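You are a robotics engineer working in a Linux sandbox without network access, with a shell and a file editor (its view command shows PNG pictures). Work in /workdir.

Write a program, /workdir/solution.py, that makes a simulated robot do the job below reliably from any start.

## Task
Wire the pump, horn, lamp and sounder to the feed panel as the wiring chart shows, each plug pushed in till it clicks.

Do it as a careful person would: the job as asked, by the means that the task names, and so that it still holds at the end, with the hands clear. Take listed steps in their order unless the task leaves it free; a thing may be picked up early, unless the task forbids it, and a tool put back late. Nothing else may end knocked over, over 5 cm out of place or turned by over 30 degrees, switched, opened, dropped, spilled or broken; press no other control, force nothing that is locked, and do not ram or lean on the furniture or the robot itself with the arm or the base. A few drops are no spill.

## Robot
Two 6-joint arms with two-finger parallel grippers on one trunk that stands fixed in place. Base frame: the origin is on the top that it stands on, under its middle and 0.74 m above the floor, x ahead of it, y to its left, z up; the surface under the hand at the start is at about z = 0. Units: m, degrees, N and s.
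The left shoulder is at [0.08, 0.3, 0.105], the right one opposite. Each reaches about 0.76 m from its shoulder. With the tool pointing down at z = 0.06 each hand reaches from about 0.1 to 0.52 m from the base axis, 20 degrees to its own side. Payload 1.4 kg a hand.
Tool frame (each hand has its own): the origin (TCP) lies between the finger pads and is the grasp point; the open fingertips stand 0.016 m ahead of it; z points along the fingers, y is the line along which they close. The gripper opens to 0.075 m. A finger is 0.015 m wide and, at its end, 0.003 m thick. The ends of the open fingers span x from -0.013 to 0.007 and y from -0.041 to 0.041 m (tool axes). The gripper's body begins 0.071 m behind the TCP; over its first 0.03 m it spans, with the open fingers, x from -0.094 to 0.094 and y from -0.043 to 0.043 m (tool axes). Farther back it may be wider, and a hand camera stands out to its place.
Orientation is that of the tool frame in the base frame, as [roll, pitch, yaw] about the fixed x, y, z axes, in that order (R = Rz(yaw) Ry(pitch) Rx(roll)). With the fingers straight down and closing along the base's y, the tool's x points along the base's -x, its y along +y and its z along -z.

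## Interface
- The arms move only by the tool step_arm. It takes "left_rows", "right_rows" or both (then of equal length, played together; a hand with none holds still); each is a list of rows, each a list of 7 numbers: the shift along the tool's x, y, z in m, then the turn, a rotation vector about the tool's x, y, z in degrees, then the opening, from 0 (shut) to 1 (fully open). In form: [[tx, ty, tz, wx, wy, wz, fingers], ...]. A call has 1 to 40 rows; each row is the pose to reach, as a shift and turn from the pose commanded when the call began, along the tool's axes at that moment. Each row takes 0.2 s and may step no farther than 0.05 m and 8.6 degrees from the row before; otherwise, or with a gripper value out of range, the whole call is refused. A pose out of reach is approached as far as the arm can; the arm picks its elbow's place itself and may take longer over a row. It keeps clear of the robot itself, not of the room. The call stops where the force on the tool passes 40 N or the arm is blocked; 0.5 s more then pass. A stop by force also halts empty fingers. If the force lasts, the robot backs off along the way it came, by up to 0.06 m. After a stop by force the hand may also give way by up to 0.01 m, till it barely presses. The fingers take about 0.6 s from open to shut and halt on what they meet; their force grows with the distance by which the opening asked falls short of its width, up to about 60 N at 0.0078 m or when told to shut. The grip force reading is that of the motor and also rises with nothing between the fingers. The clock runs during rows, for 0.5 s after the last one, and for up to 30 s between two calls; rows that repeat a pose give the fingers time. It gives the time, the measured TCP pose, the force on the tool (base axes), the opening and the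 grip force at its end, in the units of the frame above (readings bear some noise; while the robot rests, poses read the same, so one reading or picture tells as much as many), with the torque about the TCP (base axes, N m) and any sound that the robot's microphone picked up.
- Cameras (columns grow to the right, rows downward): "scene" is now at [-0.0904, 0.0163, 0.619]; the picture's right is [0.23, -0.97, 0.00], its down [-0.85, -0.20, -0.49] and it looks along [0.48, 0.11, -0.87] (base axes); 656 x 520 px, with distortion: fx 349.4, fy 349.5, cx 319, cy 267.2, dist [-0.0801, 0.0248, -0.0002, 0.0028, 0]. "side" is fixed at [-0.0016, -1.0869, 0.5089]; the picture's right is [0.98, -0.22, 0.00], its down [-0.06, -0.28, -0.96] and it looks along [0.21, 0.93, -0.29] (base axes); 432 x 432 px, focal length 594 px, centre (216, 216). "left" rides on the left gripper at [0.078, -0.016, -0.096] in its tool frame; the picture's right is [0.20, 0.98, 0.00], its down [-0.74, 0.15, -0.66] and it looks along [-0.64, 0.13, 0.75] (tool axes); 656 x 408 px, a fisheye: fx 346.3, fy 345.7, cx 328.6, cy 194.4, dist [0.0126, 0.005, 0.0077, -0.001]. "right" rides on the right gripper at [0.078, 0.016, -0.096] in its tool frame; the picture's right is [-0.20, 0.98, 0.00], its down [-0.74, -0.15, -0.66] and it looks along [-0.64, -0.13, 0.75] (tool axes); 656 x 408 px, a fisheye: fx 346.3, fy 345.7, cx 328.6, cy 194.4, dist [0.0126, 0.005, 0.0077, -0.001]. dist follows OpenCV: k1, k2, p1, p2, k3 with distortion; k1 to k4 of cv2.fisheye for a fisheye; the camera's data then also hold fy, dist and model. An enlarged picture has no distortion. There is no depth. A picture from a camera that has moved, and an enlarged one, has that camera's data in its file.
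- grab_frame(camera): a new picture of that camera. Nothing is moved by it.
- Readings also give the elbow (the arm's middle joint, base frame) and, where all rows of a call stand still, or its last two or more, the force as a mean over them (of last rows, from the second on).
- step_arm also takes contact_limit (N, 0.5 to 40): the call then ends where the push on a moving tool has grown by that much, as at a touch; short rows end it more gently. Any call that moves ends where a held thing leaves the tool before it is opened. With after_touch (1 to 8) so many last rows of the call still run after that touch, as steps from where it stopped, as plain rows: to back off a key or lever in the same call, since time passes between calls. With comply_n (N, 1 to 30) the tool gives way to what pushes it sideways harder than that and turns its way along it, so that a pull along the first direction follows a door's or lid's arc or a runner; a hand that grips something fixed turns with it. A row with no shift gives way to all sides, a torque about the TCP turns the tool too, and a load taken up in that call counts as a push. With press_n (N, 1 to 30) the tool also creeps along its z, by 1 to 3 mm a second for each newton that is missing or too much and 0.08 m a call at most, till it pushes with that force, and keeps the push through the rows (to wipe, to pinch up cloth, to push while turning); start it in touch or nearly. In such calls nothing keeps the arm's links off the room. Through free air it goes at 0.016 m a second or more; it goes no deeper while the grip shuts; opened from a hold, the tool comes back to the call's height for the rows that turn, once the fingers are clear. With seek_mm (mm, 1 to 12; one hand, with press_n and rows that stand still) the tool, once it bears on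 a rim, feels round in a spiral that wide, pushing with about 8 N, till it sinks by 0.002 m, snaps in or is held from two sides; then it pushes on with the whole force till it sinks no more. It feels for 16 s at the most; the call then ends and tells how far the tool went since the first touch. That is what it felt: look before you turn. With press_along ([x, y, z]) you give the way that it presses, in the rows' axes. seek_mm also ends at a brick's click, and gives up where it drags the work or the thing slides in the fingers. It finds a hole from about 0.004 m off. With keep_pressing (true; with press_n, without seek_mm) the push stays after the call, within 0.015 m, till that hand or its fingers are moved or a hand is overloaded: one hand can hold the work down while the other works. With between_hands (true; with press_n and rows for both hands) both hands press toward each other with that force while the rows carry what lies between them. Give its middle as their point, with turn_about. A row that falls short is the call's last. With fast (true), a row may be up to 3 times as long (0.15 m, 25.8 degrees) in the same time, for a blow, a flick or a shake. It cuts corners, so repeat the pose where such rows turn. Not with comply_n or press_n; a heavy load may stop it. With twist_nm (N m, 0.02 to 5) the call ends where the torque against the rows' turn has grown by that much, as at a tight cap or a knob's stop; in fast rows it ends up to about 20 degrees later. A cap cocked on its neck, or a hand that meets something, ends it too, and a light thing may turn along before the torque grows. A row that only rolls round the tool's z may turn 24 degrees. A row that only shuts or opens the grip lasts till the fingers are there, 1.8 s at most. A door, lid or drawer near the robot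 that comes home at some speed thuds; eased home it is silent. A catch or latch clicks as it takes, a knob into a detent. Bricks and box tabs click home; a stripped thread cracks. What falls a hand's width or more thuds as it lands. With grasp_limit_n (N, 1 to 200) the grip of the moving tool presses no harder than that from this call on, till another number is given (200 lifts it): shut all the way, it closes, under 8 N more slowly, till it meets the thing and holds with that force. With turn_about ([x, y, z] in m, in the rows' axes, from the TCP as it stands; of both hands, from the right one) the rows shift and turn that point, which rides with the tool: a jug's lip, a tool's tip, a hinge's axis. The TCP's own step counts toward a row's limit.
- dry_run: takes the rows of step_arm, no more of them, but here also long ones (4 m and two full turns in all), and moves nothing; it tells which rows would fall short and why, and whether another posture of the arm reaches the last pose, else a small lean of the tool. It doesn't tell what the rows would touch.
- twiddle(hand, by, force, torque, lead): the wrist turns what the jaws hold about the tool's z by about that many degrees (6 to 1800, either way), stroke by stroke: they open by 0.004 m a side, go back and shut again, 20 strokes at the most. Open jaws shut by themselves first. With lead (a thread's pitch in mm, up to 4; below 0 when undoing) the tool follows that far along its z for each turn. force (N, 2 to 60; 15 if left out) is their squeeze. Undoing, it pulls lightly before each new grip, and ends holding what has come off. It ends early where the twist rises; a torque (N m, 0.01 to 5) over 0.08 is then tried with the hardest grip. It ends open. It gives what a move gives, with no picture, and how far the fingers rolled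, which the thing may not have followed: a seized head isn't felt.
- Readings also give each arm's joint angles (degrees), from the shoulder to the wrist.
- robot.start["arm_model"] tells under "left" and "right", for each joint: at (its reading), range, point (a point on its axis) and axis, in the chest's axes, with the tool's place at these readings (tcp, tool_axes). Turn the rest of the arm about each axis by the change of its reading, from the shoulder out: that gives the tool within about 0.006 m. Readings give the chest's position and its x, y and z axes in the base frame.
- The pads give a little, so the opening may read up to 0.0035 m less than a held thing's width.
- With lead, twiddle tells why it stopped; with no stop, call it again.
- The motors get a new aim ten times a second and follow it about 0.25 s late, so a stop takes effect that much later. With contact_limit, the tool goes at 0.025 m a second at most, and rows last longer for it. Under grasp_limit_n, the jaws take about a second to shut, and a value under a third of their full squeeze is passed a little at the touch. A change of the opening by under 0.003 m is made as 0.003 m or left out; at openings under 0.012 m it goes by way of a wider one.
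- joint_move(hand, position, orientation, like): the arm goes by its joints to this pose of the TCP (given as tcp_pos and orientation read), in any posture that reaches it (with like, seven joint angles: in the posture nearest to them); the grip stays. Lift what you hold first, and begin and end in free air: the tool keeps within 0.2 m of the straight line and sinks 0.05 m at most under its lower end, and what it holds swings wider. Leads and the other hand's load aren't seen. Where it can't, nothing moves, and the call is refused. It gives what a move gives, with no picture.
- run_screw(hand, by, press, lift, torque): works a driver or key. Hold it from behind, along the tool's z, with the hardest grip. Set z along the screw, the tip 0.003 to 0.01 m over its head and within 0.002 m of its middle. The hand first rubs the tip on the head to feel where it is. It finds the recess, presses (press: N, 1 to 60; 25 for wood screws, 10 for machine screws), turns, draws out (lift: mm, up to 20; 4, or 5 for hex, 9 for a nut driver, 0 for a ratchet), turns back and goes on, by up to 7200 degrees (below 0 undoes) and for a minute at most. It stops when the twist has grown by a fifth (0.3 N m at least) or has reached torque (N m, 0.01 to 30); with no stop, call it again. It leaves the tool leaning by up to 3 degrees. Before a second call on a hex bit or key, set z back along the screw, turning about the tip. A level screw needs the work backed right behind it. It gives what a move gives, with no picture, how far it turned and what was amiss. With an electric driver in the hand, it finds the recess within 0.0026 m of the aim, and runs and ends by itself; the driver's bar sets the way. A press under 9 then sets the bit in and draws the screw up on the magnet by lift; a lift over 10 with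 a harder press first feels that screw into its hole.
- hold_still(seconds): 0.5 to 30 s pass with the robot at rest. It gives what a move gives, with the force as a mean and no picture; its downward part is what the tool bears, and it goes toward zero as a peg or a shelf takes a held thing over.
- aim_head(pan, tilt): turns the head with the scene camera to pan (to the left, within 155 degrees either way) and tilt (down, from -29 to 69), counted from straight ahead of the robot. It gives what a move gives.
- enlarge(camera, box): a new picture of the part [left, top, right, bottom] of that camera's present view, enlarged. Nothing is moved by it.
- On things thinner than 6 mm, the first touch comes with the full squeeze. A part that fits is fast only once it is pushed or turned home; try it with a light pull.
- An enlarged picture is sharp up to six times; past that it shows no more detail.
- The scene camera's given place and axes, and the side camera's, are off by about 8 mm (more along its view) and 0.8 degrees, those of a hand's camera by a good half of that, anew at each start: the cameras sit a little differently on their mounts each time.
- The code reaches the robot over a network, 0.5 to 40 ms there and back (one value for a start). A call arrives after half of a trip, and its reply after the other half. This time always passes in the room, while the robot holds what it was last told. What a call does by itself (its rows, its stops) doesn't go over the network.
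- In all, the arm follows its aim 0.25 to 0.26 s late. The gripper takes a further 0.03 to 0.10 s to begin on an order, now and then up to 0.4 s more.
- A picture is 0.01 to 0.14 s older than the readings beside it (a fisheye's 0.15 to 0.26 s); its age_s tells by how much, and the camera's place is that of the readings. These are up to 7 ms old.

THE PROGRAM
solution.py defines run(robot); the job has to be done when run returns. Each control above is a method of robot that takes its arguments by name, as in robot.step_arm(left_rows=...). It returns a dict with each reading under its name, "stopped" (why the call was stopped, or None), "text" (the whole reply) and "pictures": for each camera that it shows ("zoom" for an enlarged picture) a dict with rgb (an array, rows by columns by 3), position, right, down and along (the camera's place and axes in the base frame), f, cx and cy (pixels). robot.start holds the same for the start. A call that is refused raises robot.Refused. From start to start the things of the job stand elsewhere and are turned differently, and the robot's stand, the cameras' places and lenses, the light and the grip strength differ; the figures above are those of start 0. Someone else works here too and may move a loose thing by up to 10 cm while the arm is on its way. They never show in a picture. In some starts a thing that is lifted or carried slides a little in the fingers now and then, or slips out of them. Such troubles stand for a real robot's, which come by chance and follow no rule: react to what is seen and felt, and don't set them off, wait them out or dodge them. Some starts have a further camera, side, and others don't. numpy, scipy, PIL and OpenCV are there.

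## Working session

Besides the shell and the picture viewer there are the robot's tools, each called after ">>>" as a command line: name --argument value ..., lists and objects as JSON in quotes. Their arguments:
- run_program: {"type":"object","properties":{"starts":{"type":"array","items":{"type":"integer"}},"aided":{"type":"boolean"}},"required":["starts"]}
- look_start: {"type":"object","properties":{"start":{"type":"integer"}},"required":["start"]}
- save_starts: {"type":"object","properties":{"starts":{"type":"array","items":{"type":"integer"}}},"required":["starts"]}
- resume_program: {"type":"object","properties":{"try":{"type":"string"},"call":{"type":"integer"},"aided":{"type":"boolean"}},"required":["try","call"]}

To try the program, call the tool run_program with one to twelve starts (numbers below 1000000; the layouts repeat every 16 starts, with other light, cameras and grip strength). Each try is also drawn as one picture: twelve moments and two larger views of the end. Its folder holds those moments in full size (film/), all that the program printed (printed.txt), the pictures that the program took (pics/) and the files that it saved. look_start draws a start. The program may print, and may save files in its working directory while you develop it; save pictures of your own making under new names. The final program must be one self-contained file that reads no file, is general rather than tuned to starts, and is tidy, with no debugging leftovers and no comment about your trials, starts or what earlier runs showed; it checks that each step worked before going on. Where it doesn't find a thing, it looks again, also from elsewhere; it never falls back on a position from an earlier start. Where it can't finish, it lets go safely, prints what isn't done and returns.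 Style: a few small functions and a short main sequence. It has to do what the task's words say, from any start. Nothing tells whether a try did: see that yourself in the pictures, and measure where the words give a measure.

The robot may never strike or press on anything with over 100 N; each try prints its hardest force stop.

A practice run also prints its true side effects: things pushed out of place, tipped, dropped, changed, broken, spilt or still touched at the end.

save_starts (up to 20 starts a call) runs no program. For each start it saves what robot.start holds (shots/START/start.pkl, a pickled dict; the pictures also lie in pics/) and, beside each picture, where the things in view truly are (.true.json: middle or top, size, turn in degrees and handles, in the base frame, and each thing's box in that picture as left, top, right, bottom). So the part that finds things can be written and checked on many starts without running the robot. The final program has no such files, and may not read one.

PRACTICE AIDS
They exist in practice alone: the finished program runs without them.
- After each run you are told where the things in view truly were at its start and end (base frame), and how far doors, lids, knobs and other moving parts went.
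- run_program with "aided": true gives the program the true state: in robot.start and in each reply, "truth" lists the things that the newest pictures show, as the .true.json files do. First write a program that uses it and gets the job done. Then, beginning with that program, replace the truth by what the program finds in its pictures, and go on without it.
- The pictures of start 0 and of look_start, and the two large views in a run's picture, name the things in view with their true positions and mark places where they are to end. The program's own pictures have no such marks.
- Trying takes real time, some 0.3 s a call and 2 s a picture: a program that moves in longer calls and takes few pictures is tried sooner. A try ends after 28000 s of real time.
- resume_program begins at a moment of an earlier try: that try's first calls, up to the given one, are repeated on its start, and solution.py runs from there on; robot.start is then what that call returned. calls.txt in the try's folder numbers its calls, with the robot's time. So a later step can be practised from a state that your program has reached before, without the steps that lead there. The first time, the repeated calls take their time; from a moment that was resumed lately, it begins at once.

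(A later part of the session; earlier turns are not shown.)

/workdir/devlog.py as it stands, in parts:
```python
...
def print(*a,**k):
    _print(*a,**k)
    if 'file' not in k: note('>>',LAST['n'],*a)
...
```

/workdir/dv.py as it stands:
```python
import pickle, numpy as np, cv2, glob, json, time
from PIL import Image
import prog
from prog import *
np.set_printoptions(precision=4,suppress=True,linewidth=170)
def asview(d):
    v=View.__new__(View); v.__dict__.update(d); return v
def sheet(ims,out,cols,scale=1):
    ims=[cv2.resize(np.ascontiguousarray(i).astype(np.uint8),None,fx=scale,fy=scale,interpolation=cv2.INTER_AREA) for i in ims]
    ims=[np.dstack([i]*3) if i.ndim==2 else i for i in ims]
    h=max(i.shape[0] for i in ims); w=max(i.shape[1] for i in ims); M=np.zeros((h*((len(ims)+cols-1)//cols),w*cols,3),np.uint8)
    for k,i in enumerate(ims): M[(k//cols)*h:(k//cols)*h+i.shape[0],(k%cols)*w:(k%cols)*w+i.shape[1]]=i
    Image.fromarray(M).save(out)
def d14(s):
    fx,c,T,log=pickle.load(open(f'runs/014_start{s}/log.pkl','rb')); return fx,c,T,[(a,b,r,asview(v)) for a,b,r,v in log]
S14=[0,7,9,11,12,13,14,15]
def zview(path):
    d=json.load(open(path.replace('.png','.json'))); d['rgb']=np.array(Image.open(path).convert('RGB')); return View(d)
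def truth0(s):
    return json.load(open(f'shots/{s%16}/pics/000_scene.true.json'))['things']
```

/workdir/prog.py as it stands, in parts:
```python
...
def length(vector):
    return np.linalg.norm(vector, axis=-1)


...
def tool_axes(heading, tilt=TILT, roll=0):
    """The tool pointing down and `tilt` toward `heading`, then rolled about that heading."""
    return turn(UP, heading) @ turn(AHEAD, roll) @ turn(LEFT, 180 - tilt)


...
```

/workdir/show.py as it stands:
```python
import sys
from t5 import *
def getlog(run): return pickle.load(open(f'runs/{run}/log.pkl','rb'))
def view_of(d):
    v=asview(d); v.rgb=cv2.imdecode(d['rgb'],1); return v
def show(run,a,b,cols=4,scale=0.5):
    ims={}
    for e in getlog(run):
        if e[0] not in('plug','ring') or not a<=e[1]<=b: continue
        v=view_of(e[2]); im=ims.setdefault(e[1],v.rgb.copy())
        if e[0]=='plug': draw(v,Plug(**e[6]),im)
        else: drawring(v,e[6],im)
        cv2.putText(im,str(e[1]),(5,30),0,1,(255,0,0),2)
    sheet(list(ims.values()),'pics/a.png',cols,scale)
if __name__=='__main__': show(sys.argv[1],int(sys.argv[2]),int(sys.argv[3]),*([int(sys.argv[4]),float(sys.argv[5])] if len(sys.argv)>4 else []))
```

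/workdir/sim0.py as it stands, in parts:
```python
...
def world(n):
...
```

```bash
cd /workdir; cat src/7_act.py src/8_main.py devlog.py x3.py; ls; ls runs 2>/dev/null | tail
```

```text
# ---------------------------------------------------------------- handling the leads

def hover(grasp, target):
    """Bring the open hand over something that the head camera saw. Gives it in the arm's coordinates."""
    arm = grasp.arm
    target = replace(target, rear=target.rear + arm.offset)
    arm.opening, arm.skew = OPEN_GAP / FULL_GAP, np.eye(3)
    arm.swing(READY)
    arm.go(*grasp.above(target, HOVER))
    return target


def sight(arm, expected, finder, window):
    """Find with the hand's camera what is expected within `window` of a place."""
    view = arm.look(expected.middle, window + 0.03)
    found = [thing for thing in finder(view, colour_masks(view), expected.colour, expected.rear[2])
             if length(np.cross(thing.rear - expected.rear, unit(expected.rear - view.eye))) < window]
    if not found:
        raise Trouble(f"the {expected.colour} lead is not where it was seen")
    return view, found


def measure_plug(view, guess, deep):
    ray, across = unit(guess.middle - view.eye), unit(np.cross(UP, guess.aim))
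    shifts = np.array([deep * ray, 0.003 * across, 0.003 * np.cross(ray, across)])
    plug = fit_plug(view, guess, shifts, np.array([0.1 * across, 0.06 * UP]))
    if plug.score < 0.5:
        raise Trouble(f"the {guess.colour} plug cannot be made out")
    return plug


def in_hand(arm, plug):
    return replace(plug, rear=(plug.rear - arm.tip) @ arm.true_axes, aim=plug.aim @ arm.true_axes)


def in_room(arm, held):
    return replace(held, rear=arm.tip + arm.true_axes @ held.rear, aim=arm.true_axes @ held.aim)


def check_grip(arm, gap, colour):
    if abs(arm.gap - gap) > 0.0022:
        raise Trouble(f"the fingers do not hold the {colour} lead as they should")


def pick_up(grasp, plug):
    """Come down on a plug in steps, looking at it anew each time, and grip it. Gives its pose in the hand."""
    arm, expected = grasp.arm, hover(grasp, plug)
    view, found = sight(arm, expected, find_plugs, 0.035)
    if found[0].aim @ expected.aim < 0.8:
        raise Trouble(f"the {plug.colour} plug has turned")
    plug = measure_plug(view, found[0], 0.012)
    arm.go(*grasp.above(plug, 0.04))
    plug = measure_plug(arm.look(plug.middle, 0.035), plug, 0.006)
    arm.settle(grasp.above(plug, 0.018)[0])
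    plug = measure_plug(arm.look(plug.middle, 0.03), plug, 0.004)
    arm.settle(grasp.pose(plug)[0] + 0.007 * UP)
    arm.lower(0.01)
    plug = measure_plug(arm.look(plug.middle, 0.03), plug, 0.004)
    if length(arm.tip - grasp.pose(plug)[0]) > 0.007:
        raise Trouble(f"the fingers did not get round the {plug.colour} plug")
    held = in_hand(arm, plug)
    arm.set_gap(0)
    check_grip(arm, GRIPPED_GAP, plug.colour)
    arm.shift(0.05 * unit(0.6 * UP - arm.axes[:, 2]), 0.012)
    return replace(held, rear=held.rear * (1, 0, 1), aim=unit(held.aim * (1, 0, 1)))


def lay_down(arm, tip, axes):
    """Lay what the hand holds on the bench, with the fingertips at about `tip`, and let go."""
    arm.go(tip + 0.025 * UP, axes, 0.015)
    arm.shift(-0.015 * UP, 0.008)
    arm.lower(0.018)
    arm.set_gap(OPEN_GAP)


def move_plug(grasp, plug, laid):
    """Lay a plug where it can be gripped better."""
    pick_up(grasp, plug)
    tip, axes = grasp.pose(laid)
    lay_down(grasp.arm, tip + grasp.arm.offset, axes)


def pull_cable(grasp, stretch, laid):
    """Draw a plug that cannot be gripped or seen into the open by its cable."""
    arm, expected = grasp.arm, hover(grasp, stretch)
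    for height, window in ((0.035, 0.035), (0.015, 0.02)):
        found = [other for other in sight(arm, expected, find_cable, window)[1] if abs(other.aim @ expected.aim) > 0.8]
        nearest = min(found, key=lambda other: length(other.rear - expected.rear), default=expected)
        expected = replace(expected, rear=nearest.rear + nearest.aim * ((expected.rear - nearest.rear) @ nearest.aim))
        arm.go(*grasp.above(expected, height))
    arm.settle(expected.rear + 0.008 * UP)
    arm.lower(0.02)
    arm.set_gap(0)
    check_grip(arm, 2 * CABLE_RADIUS - 0.001, stretch.colour)
    arm.shift(0.015 * UP, 0.008)
    tip, axes = grasp.pose(laid)
    lay_down(arm, tip + arm.offset + 0.005 * UP, axes)


def measure_held(arm, view, held):
    """The plug's pose in the hand, in which it may have slid."""
    check_grip(arm, GRIPPED_GAP, held.colour)
    guess, across = in_room(arm, held), arm.true_axes[:, 1]
    upward = np.cross(guess.aim, across)
    shifts = np.array([0.004 * guess.aim, 0.0007 * across, 0.002 * upward])
    plug = fit_plug(view, guess, shifts, np.array([0.015 * across, 0.06 * upward]))
    if plug.score < 0.35 or not -0.003 < (arm.tip - plug.rear) @ plug.aim < 0.013:
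        raise Trouble(f"the {held.colour} plug has slid in the fingers")
    return in_hand(arm, plug)


def measure_ring(view, guess, across, deep, least):
    ring, seen = fit_ring(view, guess, across, deep)
    if seen < least:
        raise Trouble("the socket's ring is not in view")
    return ring


def pose_before(arm, held, ring, roll, back, up=0.0):
    """The hand's pose that points the held plug at a socket, its pin this far before it and above it."""
    axes = tool_axes(0, TILT, roll)
    axes = Rotation.align_vectors([AHEAD], [axes @ held.aim])[0].as_matrix() @ axes
    return ring - back * AHEAD + up * UP - axes @ held.point, arm.skew.T @ axes


def creep(arm, held, ring, backs):
    """Move the pin along the socket's axis in steps, steering back onto that axis with each."""
    for back in backs:
        arm.shift((ring - back * AHEAD - in_room(arm, held).point) * (1, 0.7, 0.7))


def line_up(arm, held, ring, roll):
    """Bring the pin before the hole, by looking at the plug and the socket's ring together."""
    arm.go(*pose_before(arm, held, ring, roll, 0.035, 0.04), pace=0.02)
    arm.skew = find_skew(arm.look(ring, 0.15)) @ arm.skew
    view = arm.look((ring + arm.tip) / 2, 0.04)
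    held, ring = measure_held(arm, view, held), measure_ring(view, ring, 0.008, 0.008, 0.25)
    arm.go(*pose_before(arm, held, ring, roll, 0.036), pace=0.015)
    for backs, across, least in (((0.031, 0.027, 0.023), 0.003, 0.2), ((0.019, 0.015), 0.0015, 0.1)):
        creep(arm, held, ring, backs)
        view = arm.look(in_room(arm, held).middle, 0.028)
        held, ring = measure_held(arm, view, held), measure_ring(view, ring, across, 0.003, least)
    return held, ring


def push_home(arm, held, ring):
    """Put the pin in the hole and push ever harder, at last with a wiggle. Tells whether it clicked.

    The wrist is soft, so each joint is commanded ahead by what the push will bend it back.
    """
    creep(arm, held, ring, (0.011, 0.007, 0.004, 0.001, -0.002))
    mouth, axes, aim = ring - arm.true_axes @ held.point, arm.axes, arm.joints
    arm.heard = ""
    for step in range(33):
        wiggle = max(step - 8, 0) / 5000 * turn(AHEAD, 45 * step) @ UP
        straight = arm.solve(mouth + ((arm.tip - mouth) @ AHEAD + 0.0007) * AHEAD + wiggle, axes)
        if straight is None or "snap" in arm.heard:
            break
        leaning = straight + arm.forward(straight)[2][:3].T @ (min(2 + 2 * step, 17) * AHEAD) / STIFFNESS
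        try:
            arm.play([arm.forward((aim + leaning) / 2)] + [arm.forward(leaning)] * 2, arm.forward(aim))
        except Trouble:
            return "snap" in arm.heard
        aim = leaning
    arm.play([arm.forward(aim + share * (arm.joints - aim)) for share in np.linspace(0, 1, 8)], arm.forward(aim))
    return "snap" in arm.heard


def plug_in(grasp, plug, socket):
    """Take a plug from the bench and seat it in its socket."""
    arm = grasp.arm
    held = pick_up(grasp, plug)
    ring, roll = socket.place + arm.offset, socket_roll(arm, socket)
    for _ in range(3):
        held, ring = line_up(arm, held, ring, roll)
        if push_home(arm, held, ring):
            socket.seated = True
            arm.set_gap(OPEN_GAP)
            return
        arm.shift(-0.025 * AHEAD, 0.008)
    raise Trouble(f"the {plug.colour} plug did not click into {socket.name}")


def withdraw(arm, face):
    """Lay down what the hand may still hold, and park the arm."""
    if arm.opening == 0 and arm.gap > 0.002:
        arm.shift(min(face - 0.11 - arm.tip[0], 0) * AHEAD, 0.01)
        lay_down(arm, arm.tip * (1, 1, 0) + (arm.offset[2] + 0.003) * UP, arm.axes)
    arm.set_gap(OPEN_GAP)
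    arm.shift(max(0.11 - arm.tip[2], 0.01) * unit(0.6 * UP - arm.axes[:, 2]))
    arm.swing(READY, straight=True)
    arm.swing(PARKED)


# ---------------------------------------------------------------- the job

def get_ready(robot, head, arms):
    """Calibrate both arms and read the job. Gives the sockets."""
    for arm in arms:
        arm.shift(0.01 * UP - 0.04 * AHEAD)
        calibrate_camera(arm)
        arm.swing(READY)
        arm.swing(PARKED)
    sockets = read_job(head)
    for arm in arms:
        arm.swing(READY)
        calibrate_reach(arm, sockets)
        arm.swing(READY)
        arm.swing(PARKED)
    return sockets


def wire_up(head, arms, sockets):
    """Survey the bench and take one step, again and again, until a survey shows every plug seated."""
    tries = Counter()
    for _ in range(40):
        bench = Bench(head, arms, sockets)
        if all(socket.seated for socket in sockets):
            return
        action, grasp, *targets = choose_step(bench, arms, tries)
        try:
            action(grasp, *targets)
        except Trouble as trouble:
            print(f"Starting afresh: {trouble}.")
        withdraw(grasp.arm, bench.middle[0])


def run(robot):
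    head, arms, sockets = Head(robot), [Arm(robot, "left"), Arm(robot, "right")], []
    try:
        sockets = get_ready(robot, head, arms)
        wire_up(head, arms, sockets)
    except (Trouble, robot.Refused) as trouble:
        print(f"Giving up: {trouble}.")
    missing = [f"{socket.colour} plug in {socket.name}" for socket in sockets if not socket.seated]
    print("Not done: " + (", ".join(missing) or "the whole job") if missing or not sockets else "All plugs are seated.")

# ================= dev logging (not part of the final program)
import pickle, traceback, time as _time
np.set_printoptions(precision=1,suppress=True,linewidth=200)
LOG=[]; LAST={'n':0}; OUT=open('dev.txt','w')
def note(*a): print(*a,file=OUT,flush=True)
def vd(v):
    d=dict(v.__dict__); d['rgb']=cv2.imencode('.png',d['rgb'])[1]; return d
def true_plug(col,near):
    T=[t for t in LAST.get('truth') or [] if t['name']==col+' plug']
    if not T: return None
    t=dict(min(T,key=lambda t:length(np.array(t['centre'])-near)))
    lead=[l for l in LAST['truth'] if l['name']==col+' lead']
    t['dir']=bearing(t['centre']-min(np.array(lead[0]['corners']),key=lambda c:length(c-t['centre']))) if lead else np.nan
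    return t
class Spy:
    def __init__(s,r): s.r=r; s.start=r.start; s.Refused=r.Refused; s.n=0
    def __getattr__(s,k):
        def f(**kw):
            r=getattr(s.r,k)(**kw); s.n+=1; LAST['n']=s.n; LAST['truth']=r.get('truth',LAST.get('truth'))
            h=[l for l in r['text'].splitlines() if 'heard' in l]
            if h or r.get('stopped'): note('   #',s.n,h,r.get('stopped'))
            if k=='step_arm': LOG.append(('step',s.n,kw,{a:b for a,b in r.items() if a not in('pictures','text')}))
            return r
        return f
_fp,_fr,_fs,_cs,_ph,_run,_gr,_sp=fit_plug,fit_ring,find_skew,choose_step,push_home,run,get_ready,Bench.shows_plug
def fit_plug(view,guess,shifts,sway):
    p=_fp(view,guess,shifts,sway); t=true_plug(guess.colour,p.middle)
    LOG.append(('plug',LAST['n'],vd(view),guess.__dict__,shifts,sway,p.__dict__,t))
    note('  fit',LAST['n'],guess.colour,'%.2f'%p.score,'moved',(p.rear-guess.rear)*1e3,'hd %.1f pitch %.1f'%(bearing(p.aim),np.degrees(np.arcsin(p.aim[2]))),
         *(('| est-true',(p.rear+0.014*p.aim-t['centre'])*1e3,'%.0f'%t['dir'],t['tilt']-90) if t else ()))
    return p
def fit_ring(view,guess,across,deep):
    c,v=_fr(view,guess,across,deep); LOG.append(('ring',LAST['n'],vd(view),guess,across,deep,c,v))
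    note('  ring',LAST['n'],'%.2f'%v,'moved',(c-guess)*1e3,'at',c*1e3); return c,v
def find_skew(view):
    R=_fs(view); LOG.append(('skew',LAST['n'],vd(view),R)); note('  skew',LAST['n'],Rotation.from_matrix(R).as_rotvec(degrees=True)); return R
def choose_step(bench,arms,tries):
    LOG.append(('bench',LAST['n'],[vd(v) for v,m in bench.views],[dict(s.__dict__) for s in bench.sockets],[(a.eye.copy(),a.offset.copy()) for a in arms],{str(k):v for k,v in tries.items()})); save()
    t=_time.time(); st=_cs(bench,arms,tries); g,p,q=st[1:]
    note('DO',LAST['n'],st[0].__name__,p.colour,g.arm.name,(g.along,g.swivel,g.tilt,g.roll),p.middle*1e3,'%.0f'%bearing(p.aim),'->',*((q.name,) if isinstance(q,Socket) else (q.middle*1e3,'%.0f'%bearing(q.aim))),'%.0fs'%(_time.time()-t)); return st
def push_home(arm,held,ring):
    n=LAST['n']; ok=_ph(arm,held,ring); LOG.append(('push',n,LAST['n'],ok,held.colour)); note('  PUSH',n,LAST['n']-n-6,ok); return ok
def get_ready(robot,head,arms):
    S=_gr(robot,head,arms); note([(s.colour[0],(s.place*1e3).round()) for s in S],[a.offset*1e3 for a in arms]); return S
def _shows(self,s):
    r=_sp(self,s)
    if not r: note('  NOT SHOWN',s.name,s.colour)
    return r
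Bench.shows_plug=_shows
_print=print
def print(*a,**k):
    _print(*a,**k)
    if 'file' not in k: note('>>',LAST['n'],*a)
def save(): pickle.dump(LOG,open('log.pkl','wb'))
def run(robot):
    try: _run(Spy(robot))
    except Exception: traceback.print_exc()
    save()

OUT=open('dev.txt','w')
def note(*a): print(*a,file=OUT,flush=True)
def dry(arm,poses):
    start=(arm.tip,arm.axes); tcp=start[0]-start[1]@TIP
    rows=[[*((tip-axes@TIP-tcp)@start[1]),*Rotation.from_matrix(start[1].T@axes).as_rotvec(degrees=True),OPEN_GAP/FULL_GAP] for tip,axes,*_ in poses]
    return arm.robot.dry_run(**{arm.name+'_rows':np.array(rows).tolist()})['text']
def run(robot):
    robot.start['pictures']={'left':robot.grab_frame(camera='left')['pictures']['left']}
    a=Arm(robot,'left'); a.shift(0.05*UP+0.03*AHEAD); a.go(np.array([.3,.1,.1]),tool_axes(0,20))
    for hd,ys in ((-90,(-.38,-.3,-.25,-.2,-.17,-.14,-.1,-.05,0,.05,.1,.15)),(90,(.36,.39,.42,.45)),(-60,(.15,.18,.21,.25)),(20,(.1,.15,.18,.21,.25,.36,.39,.42))):
      for tilt in (15,35):
        s=''
        for y in ys:
            xs=np.arange(0.27,0.02,-0.01); t=dry(a,[(np.array([.3,(y+.1)/2,.1]),tool_axes(hd/2,tilt)),(np.array([.29,y,.03]),tool_axes(hd,tilt))]+[(np.array([x,y,.003]),tool_axes(hd,tilt)) for x in xs])
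            if 'short' in t: k=int(t.split('(row ')[1].split(':')[0]); s+=' %.2f:%s%s'%(y,'%.2f'%xs[k-3] if k>2 else 'X','' if 'body' in t else '(%s)'%t.split(': ')[2][:7].replace('joint ','j'))
            else: s+=' %.2f:ok'%y
        note(hd,tilt,s)
    for y,S in ((.33,(0,20,30,40,50,-30,-50)),(.28,(0,-20,-30,-40,-50,30,50))):
      for tilt in (28,35):
        s=''
        for roll in S:
            xs=np.arange(0.31,0.15,-0.005); t=dry(a,[(np.array([.33,y,.06]),tool_axes(0,tilt,-roll))]+[(np.array([x,y,.03]),tool_axes(0,tilt,-roll)) for x in xs])
            if 'short' in t: k=int(t.split('(row ')[1].split(':')[0]); s+=' %d:%s%s'%(roll,'%.3f'%xs[k-2] if k>1 else 'X','' if 'body' in t else '(%s)'%t.split(': ')[2][:7].replace('joint ','j'))
            else: s+=' %d:ok'%roll
        note(y,tilt,s)
base.py
bm.pkl
bm.py
bp.py
cal.py
cal2.py
d1.py
d2.py
d2all.py
d3.py
devlog.py
dv.py
e1.py
e2.py
e3.py
e4.py
e5.py
e6.py
e7.py
lib.py
mk.sh
mont.py
pics
prog.py
runs
sb.py
shots
show.py
sid.py
sim0.py
solution.py
src
src_v1
start0
t1.py
t10.py
t11.py
t2.py
t2b.py
t3.py
t4.py
t5.py
t6.py
t7.py
t8.py
t9.py
tr.py
v0.py
views_004_start0.pkl
views_004_start16.pkl
x1.py
x2.py
x3.py
015_start15
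015_start3
016_start0
017_start15
017_start3
018_start15
019_start15
020_start15
021_start3
022_start3
```

```bash
cd /workdir; cat t9.py; echo -----; cat bm.py; echo -----; cat sim0.py; echo ----; cat t8.py; echo ----; cat x1.py; echo; nproc; free -g
```

```text
# per line-up summary: est vs true of held plug relative to ring, and state at the end of the push
from show import *
import sys
from sim0 import world
def rel(run):
    L=getlog(run); b,_=world(int(run.split('start')[1])); steps={e[1]:e[3] for e in L if e[0]=='step'}
    out=''
    for i,e in enumerate(L):
        if e[0]=='ring' and L[i-1][0]=='plug':
            p=Plug(**L[i-1][6]); t=L[i-1][7]; s=min([s for s in b.sockets if s.colour==p.colour],key=lambda s:length(s.place-t['centre']))
            err=((p.rear+.014*p.aim-e[6])-(t['centre']-s.place))*1e3
            out+=' [%4.1f %4.1f %4.1f p%3.0f/%2d]'%(*err,np.degrees(p.aim[2]),t['tilt']-90)
        if e[0]=='push':
            def tr(n):
                t=min([t for t in steps[n]['truth'] if t['name']==e[4]+' plug'],key=lambda t:length(s.place-t['centre'])); return '(%d,%d,%d|%d)'%(*((t['centre']-s.place)*1e3+[15,0,0]).round(),t['tilt']-90)
            print(e[1],e[4][0],s.name[:5],out,tr(e[1]+4),tr(e[2]-1),e[2]-e[1]-6,'OK' if e[3] else '--'); out=''
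        if e[0]=='skew': out=''
for r in sys.argv[1:]: rel(r)
-----
# benchmark of in-hand plug + ring fits on logged pictures
from show import *
from sim0 import world
import sys, os, multiprocessing as mp
def collect(runs):
    D=[]
    for run in runs:
        L=getlog(run); b,_=world(int(run.split('start')[1])); k=0
        for i,e in enumerate(L):
            if e[0]=='step': r=e[3]
            if e[0]=='skew': k=0
            if e[0]=='ring' and L[i-1][0]=='plug' and L[i-1][7]:
                p=L[i-1]; t=p[7]; s=min([s for s in b.sockets if s.colour==p[3]['colour']],key=lambda s:length(s.place-t['centre']))
                D.append(dict(run=run,n=e[1],k=k,view=e[2],guess=p[3],shifts=p[4],sway=p[5],ring=e[3],across=e[4],deep=e[5],t=t,s=s.place)); k+=1
    return D
def one(d):
    v=view_of(d['view']); p=prog.fit_plug(v,Plug(**d['guess']),d['shifts']*[[1.5],[1.5],[1.5]],d['sway']*1.5); c,seen=prog.fit_ring(v,d['ring'],d['across'],max(d['deep'],.005))
    return p,c,seen
def report(D,R,verbose=False):
    E=np.array([[*((p.rear+.014*p.aim-c)-(d['t']['centre']-d['s']))*1e3,np.degrees(p.aim[2])-(d['t']['tilt']-90),bearing(p.aim),p.score,seen,d['k']] for d,(p,c,seen) in zip(D,R)])
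    for k in range(3):
        e=E[E[:,7]==k,:7]; print(k,len(e),'median',np.median(e,0).round(2),'std',e.std(0)[:4].round(1),'bad pitch',(abs(e[:,3])>2.5).sum())
    if verbose:
        for d,e in zip(D,E):
            if abs(e[3])>2.5 or abs(e[2])>1.8 or abs(e[1])>1.8 or verbose>1: print(d['run'],d['n'],d['guess']['colour'],e.round(2))
    return E
def pics(D,R,idx,cols=4,scale=.6):
    ims=[]
    for i in idx:
        v=view_of(D[i]['view']); im=draw(v,R[i][0]); drawring(v,R[i][1],im); cv2.putText(im,str(D[i]['n']),(5,30),0,1,(255,0,0),2); ims.append(im)
    sheet(ims,'pics/a.png',cols,scale)
if __name__=='__main__':
    cv2.setNumThreads(1)
    D=collect(sys.argv[1].split(',')); t=time.time()
    with mp.Pool(2) as P: R=P.map(one,D)
    E=report(D,R,int(sys.argv[2])); pickle.dump((D,R,E),open('bm.pkl','wb')); print('%.0fs'%(time.time()-t))
-----
from dv import *
class FakeRobot:
    def __init__(s,n): s.start=pickle.load(open(f'shots/{n}/start.pkl','rb'))
def world(n):
    T=truth0(n); rack=[t for t in T if 'rack' in t['name']][0]['centre']; fx=rack[0]+.015; c=rack[1]+.515
    ys=dict(zip(['pump','horn','1','2','3','4','lamp','sounder'],c+np.array([.31,.19,.072,.024,-.024,-.072,-.19,-.31])))
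    S=[]
    for f,col,d in (('1','orange','horn'),('2','grey','lamp'),('3','brown','pump'),('4','purple','sounder')):
        S+=[Socket('feed'+f,np.array([fx,ys[f],.035]),col,True),Socket(d,np.array([fx,ys[d],.035]),col)]
    P=[]
    for t in T:
        if t['name'].endswith('plug'):
            lead=[l for l in T if l['name']==t['name'].replace('plug','lead')][0]
            cc=min(np.array(lead['corners']),key=lambda k:length(k-t['centre'])); a=unit((t['centre']-cc)*[1,1,0])
            P.append(Plug(t['name'].split()[0],np.array(t['centre'])-.014*a,a,1))
    b=Bench.__new__(Bench); b.sockets=S; b.middle=np.array([fx,c,.035]); b.boxes=obstacles(S,b.middle); b.plugs=P; b.clutter=lambda p,c:0
    r=FakeRobot(n); return b,[Arm(r,k) for k in ('left','right')]
if __name__=='__main__':
    for n in range(16):
        b,arms=world(n); out=[]
        for p in b.plugs:
            cs=[cheapest(plugging_grasps(arms,s),p,b)[0] for s in b.sockets if s.colour==p.colour]
            out.append('%s(%d,%d,%d)%s'%(p.colour[0],p.middle[0]*100,p.middle[1]*100,bearing(p.aim),''.join('-' if c==np.inf else k for c,k in zip(cs,'FD'))))
        print(n,'x%.2f c%.2f'%tuple(b.middle[:2]),''.join({(1,1):'B',(1,0):'L',(0,1):'R',(0,0):'?'}[tuple(int(socket_roll(a,s) is not None) for a in arms)] for s in sorted(b.sockets,key=lambda s:-s.place[1])),' '.join(out))
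----
from sim0 import *
for n in range(16):
    b,arms=world(n); out=[]
    for s in b.sockets:
        P=sorted([p for p in b.plugs if p.colour==s.colour],key=lambda p:-p.middle[1]); left=(s.colour in('orange','brown'))!=s.feed
        p=P[0] if left else P[1]
        if cheapest(plugging_grasps(arms,s),p,b)[0]<np.inf: continue
        t=time.time(); c,g=cheapest(moving_grasps(arms),p,b); t1=time.time()-t
        q=free_place(p,g,s,arms,b) if c<np.inf else None
        print(n,s.name,'(%d,%d,%d)'%(p.middle[0]*100,p.middle[1]*100,bearing(p.aim)),'%.1f'%c,*((g.arm.name,g.along,g.swivel,g.tilt,g.roll) if c<np.inf else ()),'->','(%d,%d,%d)'%(q.middle[0]*100,q.middle[1]*100,bearing(q.aim)) if q else None,'%.1f %.1fs'%(t1,time.time()-t))
----

OUT=open('dev.txt','w')
def note(*a): print(*a,file=OUT,flush=True)
np.set_printoptions(precision=1,suppress=True,linewidth=200)
def run(robot):
    st=robot.start; st.setdefault('arm_model',None)
    import pickle; S0=pickle.load(open('/workdir/shots/15/start.pkl','rb')) if False else None
    if st['arm_model'] is None or 'left' not in st.get('pictures',{}):
        st['pictures']={'left':robot.grab_frame(camera='left')['pictures']['left']}
    note(list(st.keys()))
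    arm=Arm(robot,'left'); arm.opening=0; S=np.array([0.36,-0.054,0.035])
    def tr():
        t=min([t for t in arm.reading['truth'] if t['name']=='brown plug'],key=lambda t:length(S-t['centre'])); return (np.array(t['centre'])-S),t['tilt']-90
    def lean(aim,line,axes,F):
        straight=arm.solve(line+((arm.tip-line)@AHEAD+0.0007*np.sign(F))*AHEAD,axes)
        l=straight+arm.forward(straight)[2][:3].T@(F*AHEAD)/STIFFNESS
        arm.play([arm.forward((aim+l)/2)]+[arm.forward(l)]*2,arm.forward(aim)); return l
    def relax(aim): arm.play([arm.forward(aim+s*(arm.joints-aim)) for s in np.linspace(0,1,8)],arm.forward(aim))
    A0=arm.axes
    for yaw,pitch in VAR:
        arm.shift(-0.012*AHEAD); A=turn(UP,yaw)@turn(LEFT,-pitch)@A0
        arm.go(arm.tip,A,0.01); arm.go(arm.tip,A,0.01)
        for x in (-0.020,-0.017,-0.014,-0.012,-0.010):
            e,t=tr(); want=np.array([x,-0.025*np.radians(yaw),-0.025*np.radians(t)]); arm.shift((want-e)*(1,.7,.7))
        line,axes,aim=arm.tip,arm.axes,arm.joints; arm.heard=''; s=''; blocked=False
        arm_pt=np.array([0.031,0,0.005])
        for k in range(28):
            F=min(3+3*k,16); amp=0 if k<6 else min(2+(k-6)*0.35,7); R=turn(turn(AHEAD,60*k)@UP,amp)
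            try: aim=lean(aim,line+arm_pt-R@arm_pt,R@axes,F)
            except Trouble: s+=' blocked'; blocked=True; break
            e,t=tr()
            if k>4: s+=' %d,%d,%d|%d'%(*(e*1e3).round(),t)
            if 'snap' in arm.heard: s+=' SNAP %d'%k; break
        note(yaw,pitch,Rotation.from_matrix(arm.axes@A0.T).as_rotvec(degrees=True),s,arm.reading['left_contact_force'])
        if not blocked: relax(aim)
        if 'snap' in arm.heard:
            line,axes,aim=arm.tip,arm.axes,arm.joints
            for F in np.arange(-2,-25,-2):
                aim=lean(aim,line,axes,F)
                if 'pop' in arm.heard: break
            note('  pop at',F); relax(aim)
VAR=[(0,0),(0,-3),(5,3),(-6,3),(0,10),(4,-1)]

2
               total        used        free      shared  buff/cache   available
Mem:               3           0           3           0           0           3
Swap:              0           0           0
```

```bash
cd /workdir; cat show.py; echo ----; cat t7.py; echo ----; cat tr.py; echo ---; cat sb.py; echo ---; cat t10.py; ls runs/017_start15 runs/017_start3
```

```text
import sys
from t5 import *
def getlog(run): return pickle.load(open(f'runs/{run}/log.pkl','rb'))
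def view_of(d):
    v=asview(d); v.rgb=cv2.imdecode(d['rgb'],1); return v
def show(run,a,b,cols=4,scale=0.5):
    ims={}
    for e in getlog(run):
        if e[0] not in('plug','ring') or not a<=e[1]<=b: continue
        v=view_of(e[2]); im=ims.setdefault(e[1],v.rgb.copy())
        if e[0]=='plug': draw(v,Plug(**e[6]),im)
        else: drawring(v,e[6],im)
        cv2.putText(im,str(e[1]),(5,30),0,1,(255,0,0),2)
    sheet(list(ims.values()),'pics/a.png',cols,scale)
if __name__=='__main__': show(sys.argv[1],int(sys.argv[2]),int(sys.argv[3]),*([int(sys.argv[4]),float(sys.argv[5])] if len(sys.argv)>4 else []))
----
from show import *
import sys
run=sys.argv[1]; want=[int(a) for a in sys.argv[2].split(',')]
ims={}
for e in getlog(run):
    if e[0]=='plug' and e[1] in want:
        v=view_of(e[2]); p=fit_plug(v,Plug(**e[3]),e[4],e[5]); im=ims.setdefault(e[1],v.rgb.copy()); draw(v,p,im)
    if e[0]=='ring' and e[1] in want:
        v=view_of(e[2]); c,s=fit_ring(v,e[3],AHEAD,e[4],e[5]); drawring(v,c,ims[e[1]])
sheet(list(ims.values()),'pics/a.png',int(sys.argv[3]),float(sys.argv[4]))
----
from show import *
import sys
L=getlog(sys.argv[1]); a,b=int(sys.argv[2]),int(sys.argv[3])
for e in L:
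    if e[0]=='step' and a<=e[1]<=b:
        r=e[3]; n='left' if 'left_rows' in e[2] else 'right'; A=Rotation.from_euler('xyz',r[n+'_orientation'],degrees=True).as_matrix(); tip=r[n+'_tcp_pos']+A@TIP
        row=e[2][n+'_rows']
        print(e[1],n[0],len(row),(tip*1e3).round(0),'tilt %.0f'%np.degrees(np.arccos(-A[2,2])),np.array(r[n+'_joint angles']).round(0)[[0,1,3,4,5,6]],'F',np.round(r[n+'_contact_force']),'gap %.1f'%(r[n+'_finger_gap']*1e3))
---
from show import *
import sys
ims=[]
for e in getlog(sys.argv[1]):
    if e[0]=='bench' and e[1] in [int(a) for a in sys.argv[2].split(',')]:
        for d in e[2][:int(sys.argv[3])]:
            v=view_of(d); im=v.rgb.copy(); M=colour_masks(v)
            for c in COLOURS:
                for p in find_plugs(v,M,c,BODY_RADIUS):
                    a,b=v.pixels(np.array([p.rear,p.point])).astype(int); cv2.line(im,tuple(a),tuple(b),(0,255,0) if p.score>.55 else (255,0,0),1); cv2.putText(im,'%s%.2f'%(c[0],p.score),tuple(b+5),0,.5,(0,0,255),1)
            ims.append(im)
sheet(ims,'pics/a.png',int(sys.argv[4]) if len(sys.argv)>4 else 2,float(sys.argv[5]) if len(sys.argv)>5 else 1)
---
from show import *
import sys
ims=[]
for e in getlog(sys.argv[1]):
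    if e[0]=='skew' and e[1] in [int(a) for a in sys.argv[2].split(',')]:
        v=view_of(e[2]); R=find_skew(v); print(e[1],[Rotation.from_matrix(find_skew(v)).as_rotvec(degrees=True).round(1) for _ in range(3)])
        ends = cv2.createLineSegmentDetector().detect(cv2.cvtColor(v.rgb, cv2.COLOR_RGB2GRAY))[0].reshape(-1, 2, 2); ends = ends[length(ends[:, 0] - ends[:, 1]) > 20]
        n=unit(np.cross(v.rays(ends[:,0]),v.rays(ends[:,1])))@R.T; im=v.rgb.copy()
        for (a,b),k in zip(ends.astype(int),n):
            j=abs(k).argmin(); cv2.line(im,tuple(a),tuple(b),[(0,255,255),(255,0,0),(0,255,0)][j] if abs(k[j])<0.006 else (0,0,255),2 if abs(k[j])<0.006 else 1)
        ims.append(im)
sheet(ims,'pics/a.png',3,0.9)
runs/017_start15:
calls.txt
dev.txt
film
film.png
log.pkl
pics
printed.txt
solution.py

runs/017_start3:
calls.txt
dev.txt
film
film.png
log.pkl
pics
printed.txt
solution.py
```

```bash
cd /workdir; cat runs/022_start3/dev.txt; cat > t12.py <<'E'
from sim0 import *
b,arms=world(3); a=arms[0]; print(a.eye*1e3, a.pivots[:2]*1e3)
import re
for k,l in enumerate(open('runs/022_start3/dev.txt')):
    w=l.split()
    if k<8:
        hd,tilt=int(w[0]),int(w[1]); s=''
        for it in w[2:]:
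            m=re.match(r'(-?[\d.]+):([\d.]+)$',it)
            if m:
                y,x=float(m[1]),float(m[2]); A=tool_axes(hd,tilt); c=np.array([x,y,.003])+A@a.eye; wr=np.array([x,y,.003])-0.2*A[:,2]
                s+=' (%d,%d,%d|%d)'%(*(c*1e3),1e3*length(c-(.075,.3,.09)))
        print(hd,tilt,s)
E
python t12.py
```

```text
-90 15  -0.38:X(j4) -0.30:X(j4) -0.25:X(j4) -0.20:X(j4) -0.17:X(j4) -0.14:0.04 -0.10:0.05 -0.05:0.06 0.00:0.07 0.05:0.07 0.10:0.05 0.15:0.14
-90 35  -0.38:X(the arm) -0.30:X(the arm) -0.25:0.13 -0.20:0.12 -0.17:0.08 -0.14:0.06 -0.10:0.06 -0.05:0.07 0.00:0.07 0.05:0.11 0.10:0.13 0.15:0.13
90 15  0.36:0.15 0.39:0.13 0.42:0.11 0.45:0.10
90 35  0.36:0.16 0.39:0.15 0.42:0.13 0.45:0.10
-60 15  0.15:0.18 0.18:0.20 0.21:0.20 0.25:0.19
-60 35  0.15:0.20 0.18:0.21 0.21:0.20 0.25:0.19
20 15  0.10:0.03(j6) 0.15:0.04 0.18:0.11 0.21:0.13 0.25:0.15 0.36:0.23 0.39:0.23 0.42:0.20
20 35  0.10:0.15 0.15:0.10(j6) 0.18:0.13 0.21:0.14 0.25:0.21 0.36:0.25 0.39:0.24 0.42:0.23
0.33 28  0:0.265 20:0.260 30:0.250 40:0.235 50:0.205 -30:0.265 -50:0.250
0.33 35  0:0.270 20:0.270 30:0.265 40:0.255 50:0.245 -30:0.270 -50:0.255
0.28 28  0:0.260 -20:0.240 -30:0.210 -40:ok -50:0.235 30:0.265 50:0.260
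0.28 35  0:0.270 -20:0.255 -30:0.235 -40:0.250 -50:0.250 30:0.270 50:0.265
[  72.2827  -17.0413 -111.4223] [[ 60.  300.   64.1]
 [ 80.  299.9 105. ]]
-90 15  (22,-41,91|345) (32,-1,91|304) (42,48,91|253) (52,98,91|202) (52,148,91|152) (32,198,91|109) (122,248,91|70)
-90 35  (112,-126,52|430) (102,-76,52|379) (62,-46,52|349) (42,-16,52|320) (42,23,52|281) (52,73,52|230) (52,123,52|182) (92,173,52|133) (112,223,52|93) (112,273,52|59)
90 15  (167,261,91|99) (147,291,91|72) (127,321,91|56) (117,351,91|66)
90 35  (177,236,52|125) (167,266,52|104) (147,296,52|81) (117,326,52|62)
-60 15  (115,226,91|83) (135,256,91|74) (135,286,91|62) (125,326,91|57)
-60 35  (123,248,52|80) (133,278,52|72) (123,308,52|61) (113,348,52|72)
20 15  (-46,100,91|234) (23,130,91|177) (43,160,91|143) (63,200,91|100) (143,310,91|68) (143,340,91|79) (113,370,91|79)
20 35  (40,41,52|263) (20,121,52|190) (30,151,52|159) (100,191,52|117) (140,301,52|75) (130,331,52|73) (120,361,52|85)
```

```bash
cd /workdir; grep -h -A2 skew runs/01[5-7]*/dev.txt | grep -E "ring|skew" | paste - - | awk '{$1=$1};1' | cut -c1-110 | head -40; grep -h -m1 "array" runs/017*/dev.txt | sed 's/.*)] \[/[/' ; cat t5.py | head -30; cat dv.py
```

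```text
skew 78 [2. 2. 0.4] ring 79 0.85 moved [ 1.4 2.1 -7. ] at [376.5 152.1 37.6]
skew 129 [ 0. 0.1 -0.4] ring 130 0.63 moved [ 2. -1.3 -3.7] at [379.5 152.4 36.9]
skew 167 [-0.2 -0. 0. ] skew 231 [0.3 0.2 0.4]
ring 232 0.79 moved [ 6.7 5.5 -4.1] at [383.8 280. 40.5] skew 275 [3. 1.1 0.1]
ring 276 0.54 moved [ 0.1 4.9 -6.6] at [372. -65.5 38. ] skew 326 [ 0.1 -0.2 0. ]
ring 327 0.58 moved [-0.8 -1.4 -1.4] at [371.7 -66.1 39.3] skew 377 [ 0.1 -0. 0.1]
ring 378 0.49 moved [-2.5 -1.7 0.5] at [371.4 -66.2 40.7] skew 464 [2. 1.8 0.2]
ring 465 0.90 moved [ 1.5 3.5 -6.5] at [376.7 153.5 38. ] skew 517 [ 2.9 1.1 -0.2]
ring 518 0.54 moved [ 0.4 6.2 -5.7] at [372.2 -64.2 38.8] skew 568 [ 0.2 -0.2 -0.1]
ring 569 0.50 moved [ 1.6 -0.1 -1.2] at [375.3 -64.7 38.9] skew 619 [-0. 0. 0.8]
ring 620 0.28 moved [-3.9 -1.2 2. ] at [369.6 -65.8 41.7] skew 735 [-1.2 -1.8 0.9]
ring 736 0.89 moved [ 5.2 21.3 -1.6] at [ 379.2 -337.1 24.1] skew 812 [3. 1.1 0.3]
ring 813 0.52 moved [-1.9 4.8 -5.4] at [370. -65.6 39.2] skew 863 [ 0. 0.2 -0.9]
ring 864 0.35 moved [-1.4 -0.9 0.9] at [371.5 -65.3 41.1] skew 914 [0. 0. 0.8]
ring 915 0.20 moved [ 2.2 -0.3 -2.1] at [377. -65.5 36.9] skew 1083 [ 1. -0.1 -0.2]
ring 1084 0.69 moved [0.2 0.8 3. ] at [381. 33.5 28.8] skew 1134 [-0.3 0.1 -1.2]
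ring 1135 0.29 moved [-2. -1.9 0.2] at [382.4 31.5 29.2] skew 1185 [ 0. -0.2 -0.7]
ring 1186 0.36 moved [-4.3 -0.6 0.9] at [382.1 31.1 29.2] skew 1299 [ 1. -1.1 1. ]
ring 1300 0.80 moved [2.7 6.9 1.1] at [ 381.1 -108.8 26.8] skew 1423 [ 1. -0.4 -0.3]
ring 1424 0.85 moved [1.3 0.9 3.1] at [382.2 33.6 28.9] skew 1473 [ 3. 1.2 -0.3]
ring 1474 0.54 moved [ 1.2 6. -6.6] at [373.1 -64.4 38. ] skew 1610 [ 0.2 -2.1 1.1]
ring 1611 0.90 moved [ 4.2 13. -1. ] at [ 380.3 -223.3 24.8] skew 1646 [ 0.1 0.1 -0.3]
ring 1647 0.80 moved [ 3.1 0.7 -1.5] at [ 383.5 -223.2 24. ] skew 46 [-2.5 0.6 2.6]
ring 47 0.54 moved [12.6 10. -6.7] at [430.8 283. 31.5] skew 71 [-0.2 0.9 1.2]
ring 72 0.90 moved [-5. 3. 1.3] at [428.4 284.9 33.5]
[array([-18. , -21. ,   9.6]), array([-10.6, -17. ,  -9.2])]
[array([-5.7, -1.9,  3.2]), array([ 1.7, 10.7,  6.4])]
from dv import *
def draw(v,p,im=None):
    im=v.rgb.copy() if im is None else im
    o=plug_outline(v,p)
    for a,b in v.pixels(on_plugs(v,p.rear[None],p.aim[None],o))[0].reshape(-1,2,2): cv2.line(im,tuple((a*8).astype(int)),tuple((b*8).astype(int)),(0,255,0),1,cv2.LINE_AA,3)
    cv2.drawMarker(im,tuple(v.pixels(p.point).astype(int)),(255,255,0),0,12); return im
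def drawring(v,c,im):
    for r in (RING_RADIUS,HOLE_RADIUS):
        for a,b in v.pixels(c+arc(0,r,np.arange(0,360,12))).reshape(-1,2,2): cv2.line(im,tuple((a*8).astype(int)),tuple((b*8).astype(int)),(255,0,0),1,cv2.LINE_AA,3)
    return im
if __name__=='__main__':
    ims=[]
    for n in (14,22,24,26,29,31):
        v=zview(f'runs/007_start0/pics/0{n}_zoom.png')
        E=np.array([[0.20,0.98,0.00],[-0.74,0.15,-0.66],[-0.64,0.13,0.75]]).T; A=v.axes@Rotation.from_matrix(E).as_matrix().T
        tip=v.eye+A@(TIP-[0.078,-0.016,-0.096]); F=A@turn(LEFT,180-35).T
        g=Plug('purple',tip+F@[-0.0035,0,0.0065],F[:,0]); t=time.time()
        p=fit_plug(v,g,F.T*np.array([[0.006],[0.003],[0.003]]),F.T[1:]*0.06)
        im=draw(v,p); s=''
        if n>14:
            c,val=fit_ring(v,p.point+0.02*AHEAD,AHEAD,0.006,0.015); drawring(v,c,im); s=f'{(c-p.point)*1e3} {val:.2f} {c}'
        print(n,(p.rear-tip)@F*1e3,np.degrees(p.aim@F)[1:],'%.2f %.1fs'%(p.score,time.time()-t),s); ims.append(im[200:,100:550])
    sheet(ims,'pics/a.png',3,1)
import pickle, numpy as np, cv2, glob, json, time
from PIL import Image
import prog
from prog import *
np.set_printoptions(precision=4,suppress=True,linewidth=170)
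def asview(d):
    v=View.__new__(View); v.__dict__.update(d); return v
def sheet(ims,out,cols,scale=1):
    ims=[cv2.resize(np.ascontiguousarray(i).astype(np.uint8),None,fx=scale,fy=scale,interpolation=cv2.INTER_AREA) for i in ims]
    ims=[np.dstack([i]*3) if i.ndim==2 else i for i in ims]
    h=max(i.shape[0] for i in ims); w=max(i.shape[1] for i in ims); M=np.zeros((h*((len(ims)+cols-1)//cols),w*cols,3),np.uint8)
    for k,i in enumerate(ims): M[(k//cols)*h:(k//cols)*h+i.shape[0],(k%cols)*w:(k%cols)*w+i.shape[1]]=i
    Image.fromarray(M).save(out)
def d14(s):
    fx,c,T,log=pickle.load(open(f'runs/014_start{s}/log.pkl','rb')); return fx,c,T,[(a,b,r,asview(v)) for a,b,r,v in log]
S14=[0,7,9,11,12,13,14,15]
def zview(path):
    d=json.load(open(path.replace('.png','.json'))); d['rgb']=np.array(Image.open(path).convert('RGB')); return View(d)
def truth0(s):
    return json.load(open(f'shots/{s%16}/pics/000_scene.true.json'))['things']
```

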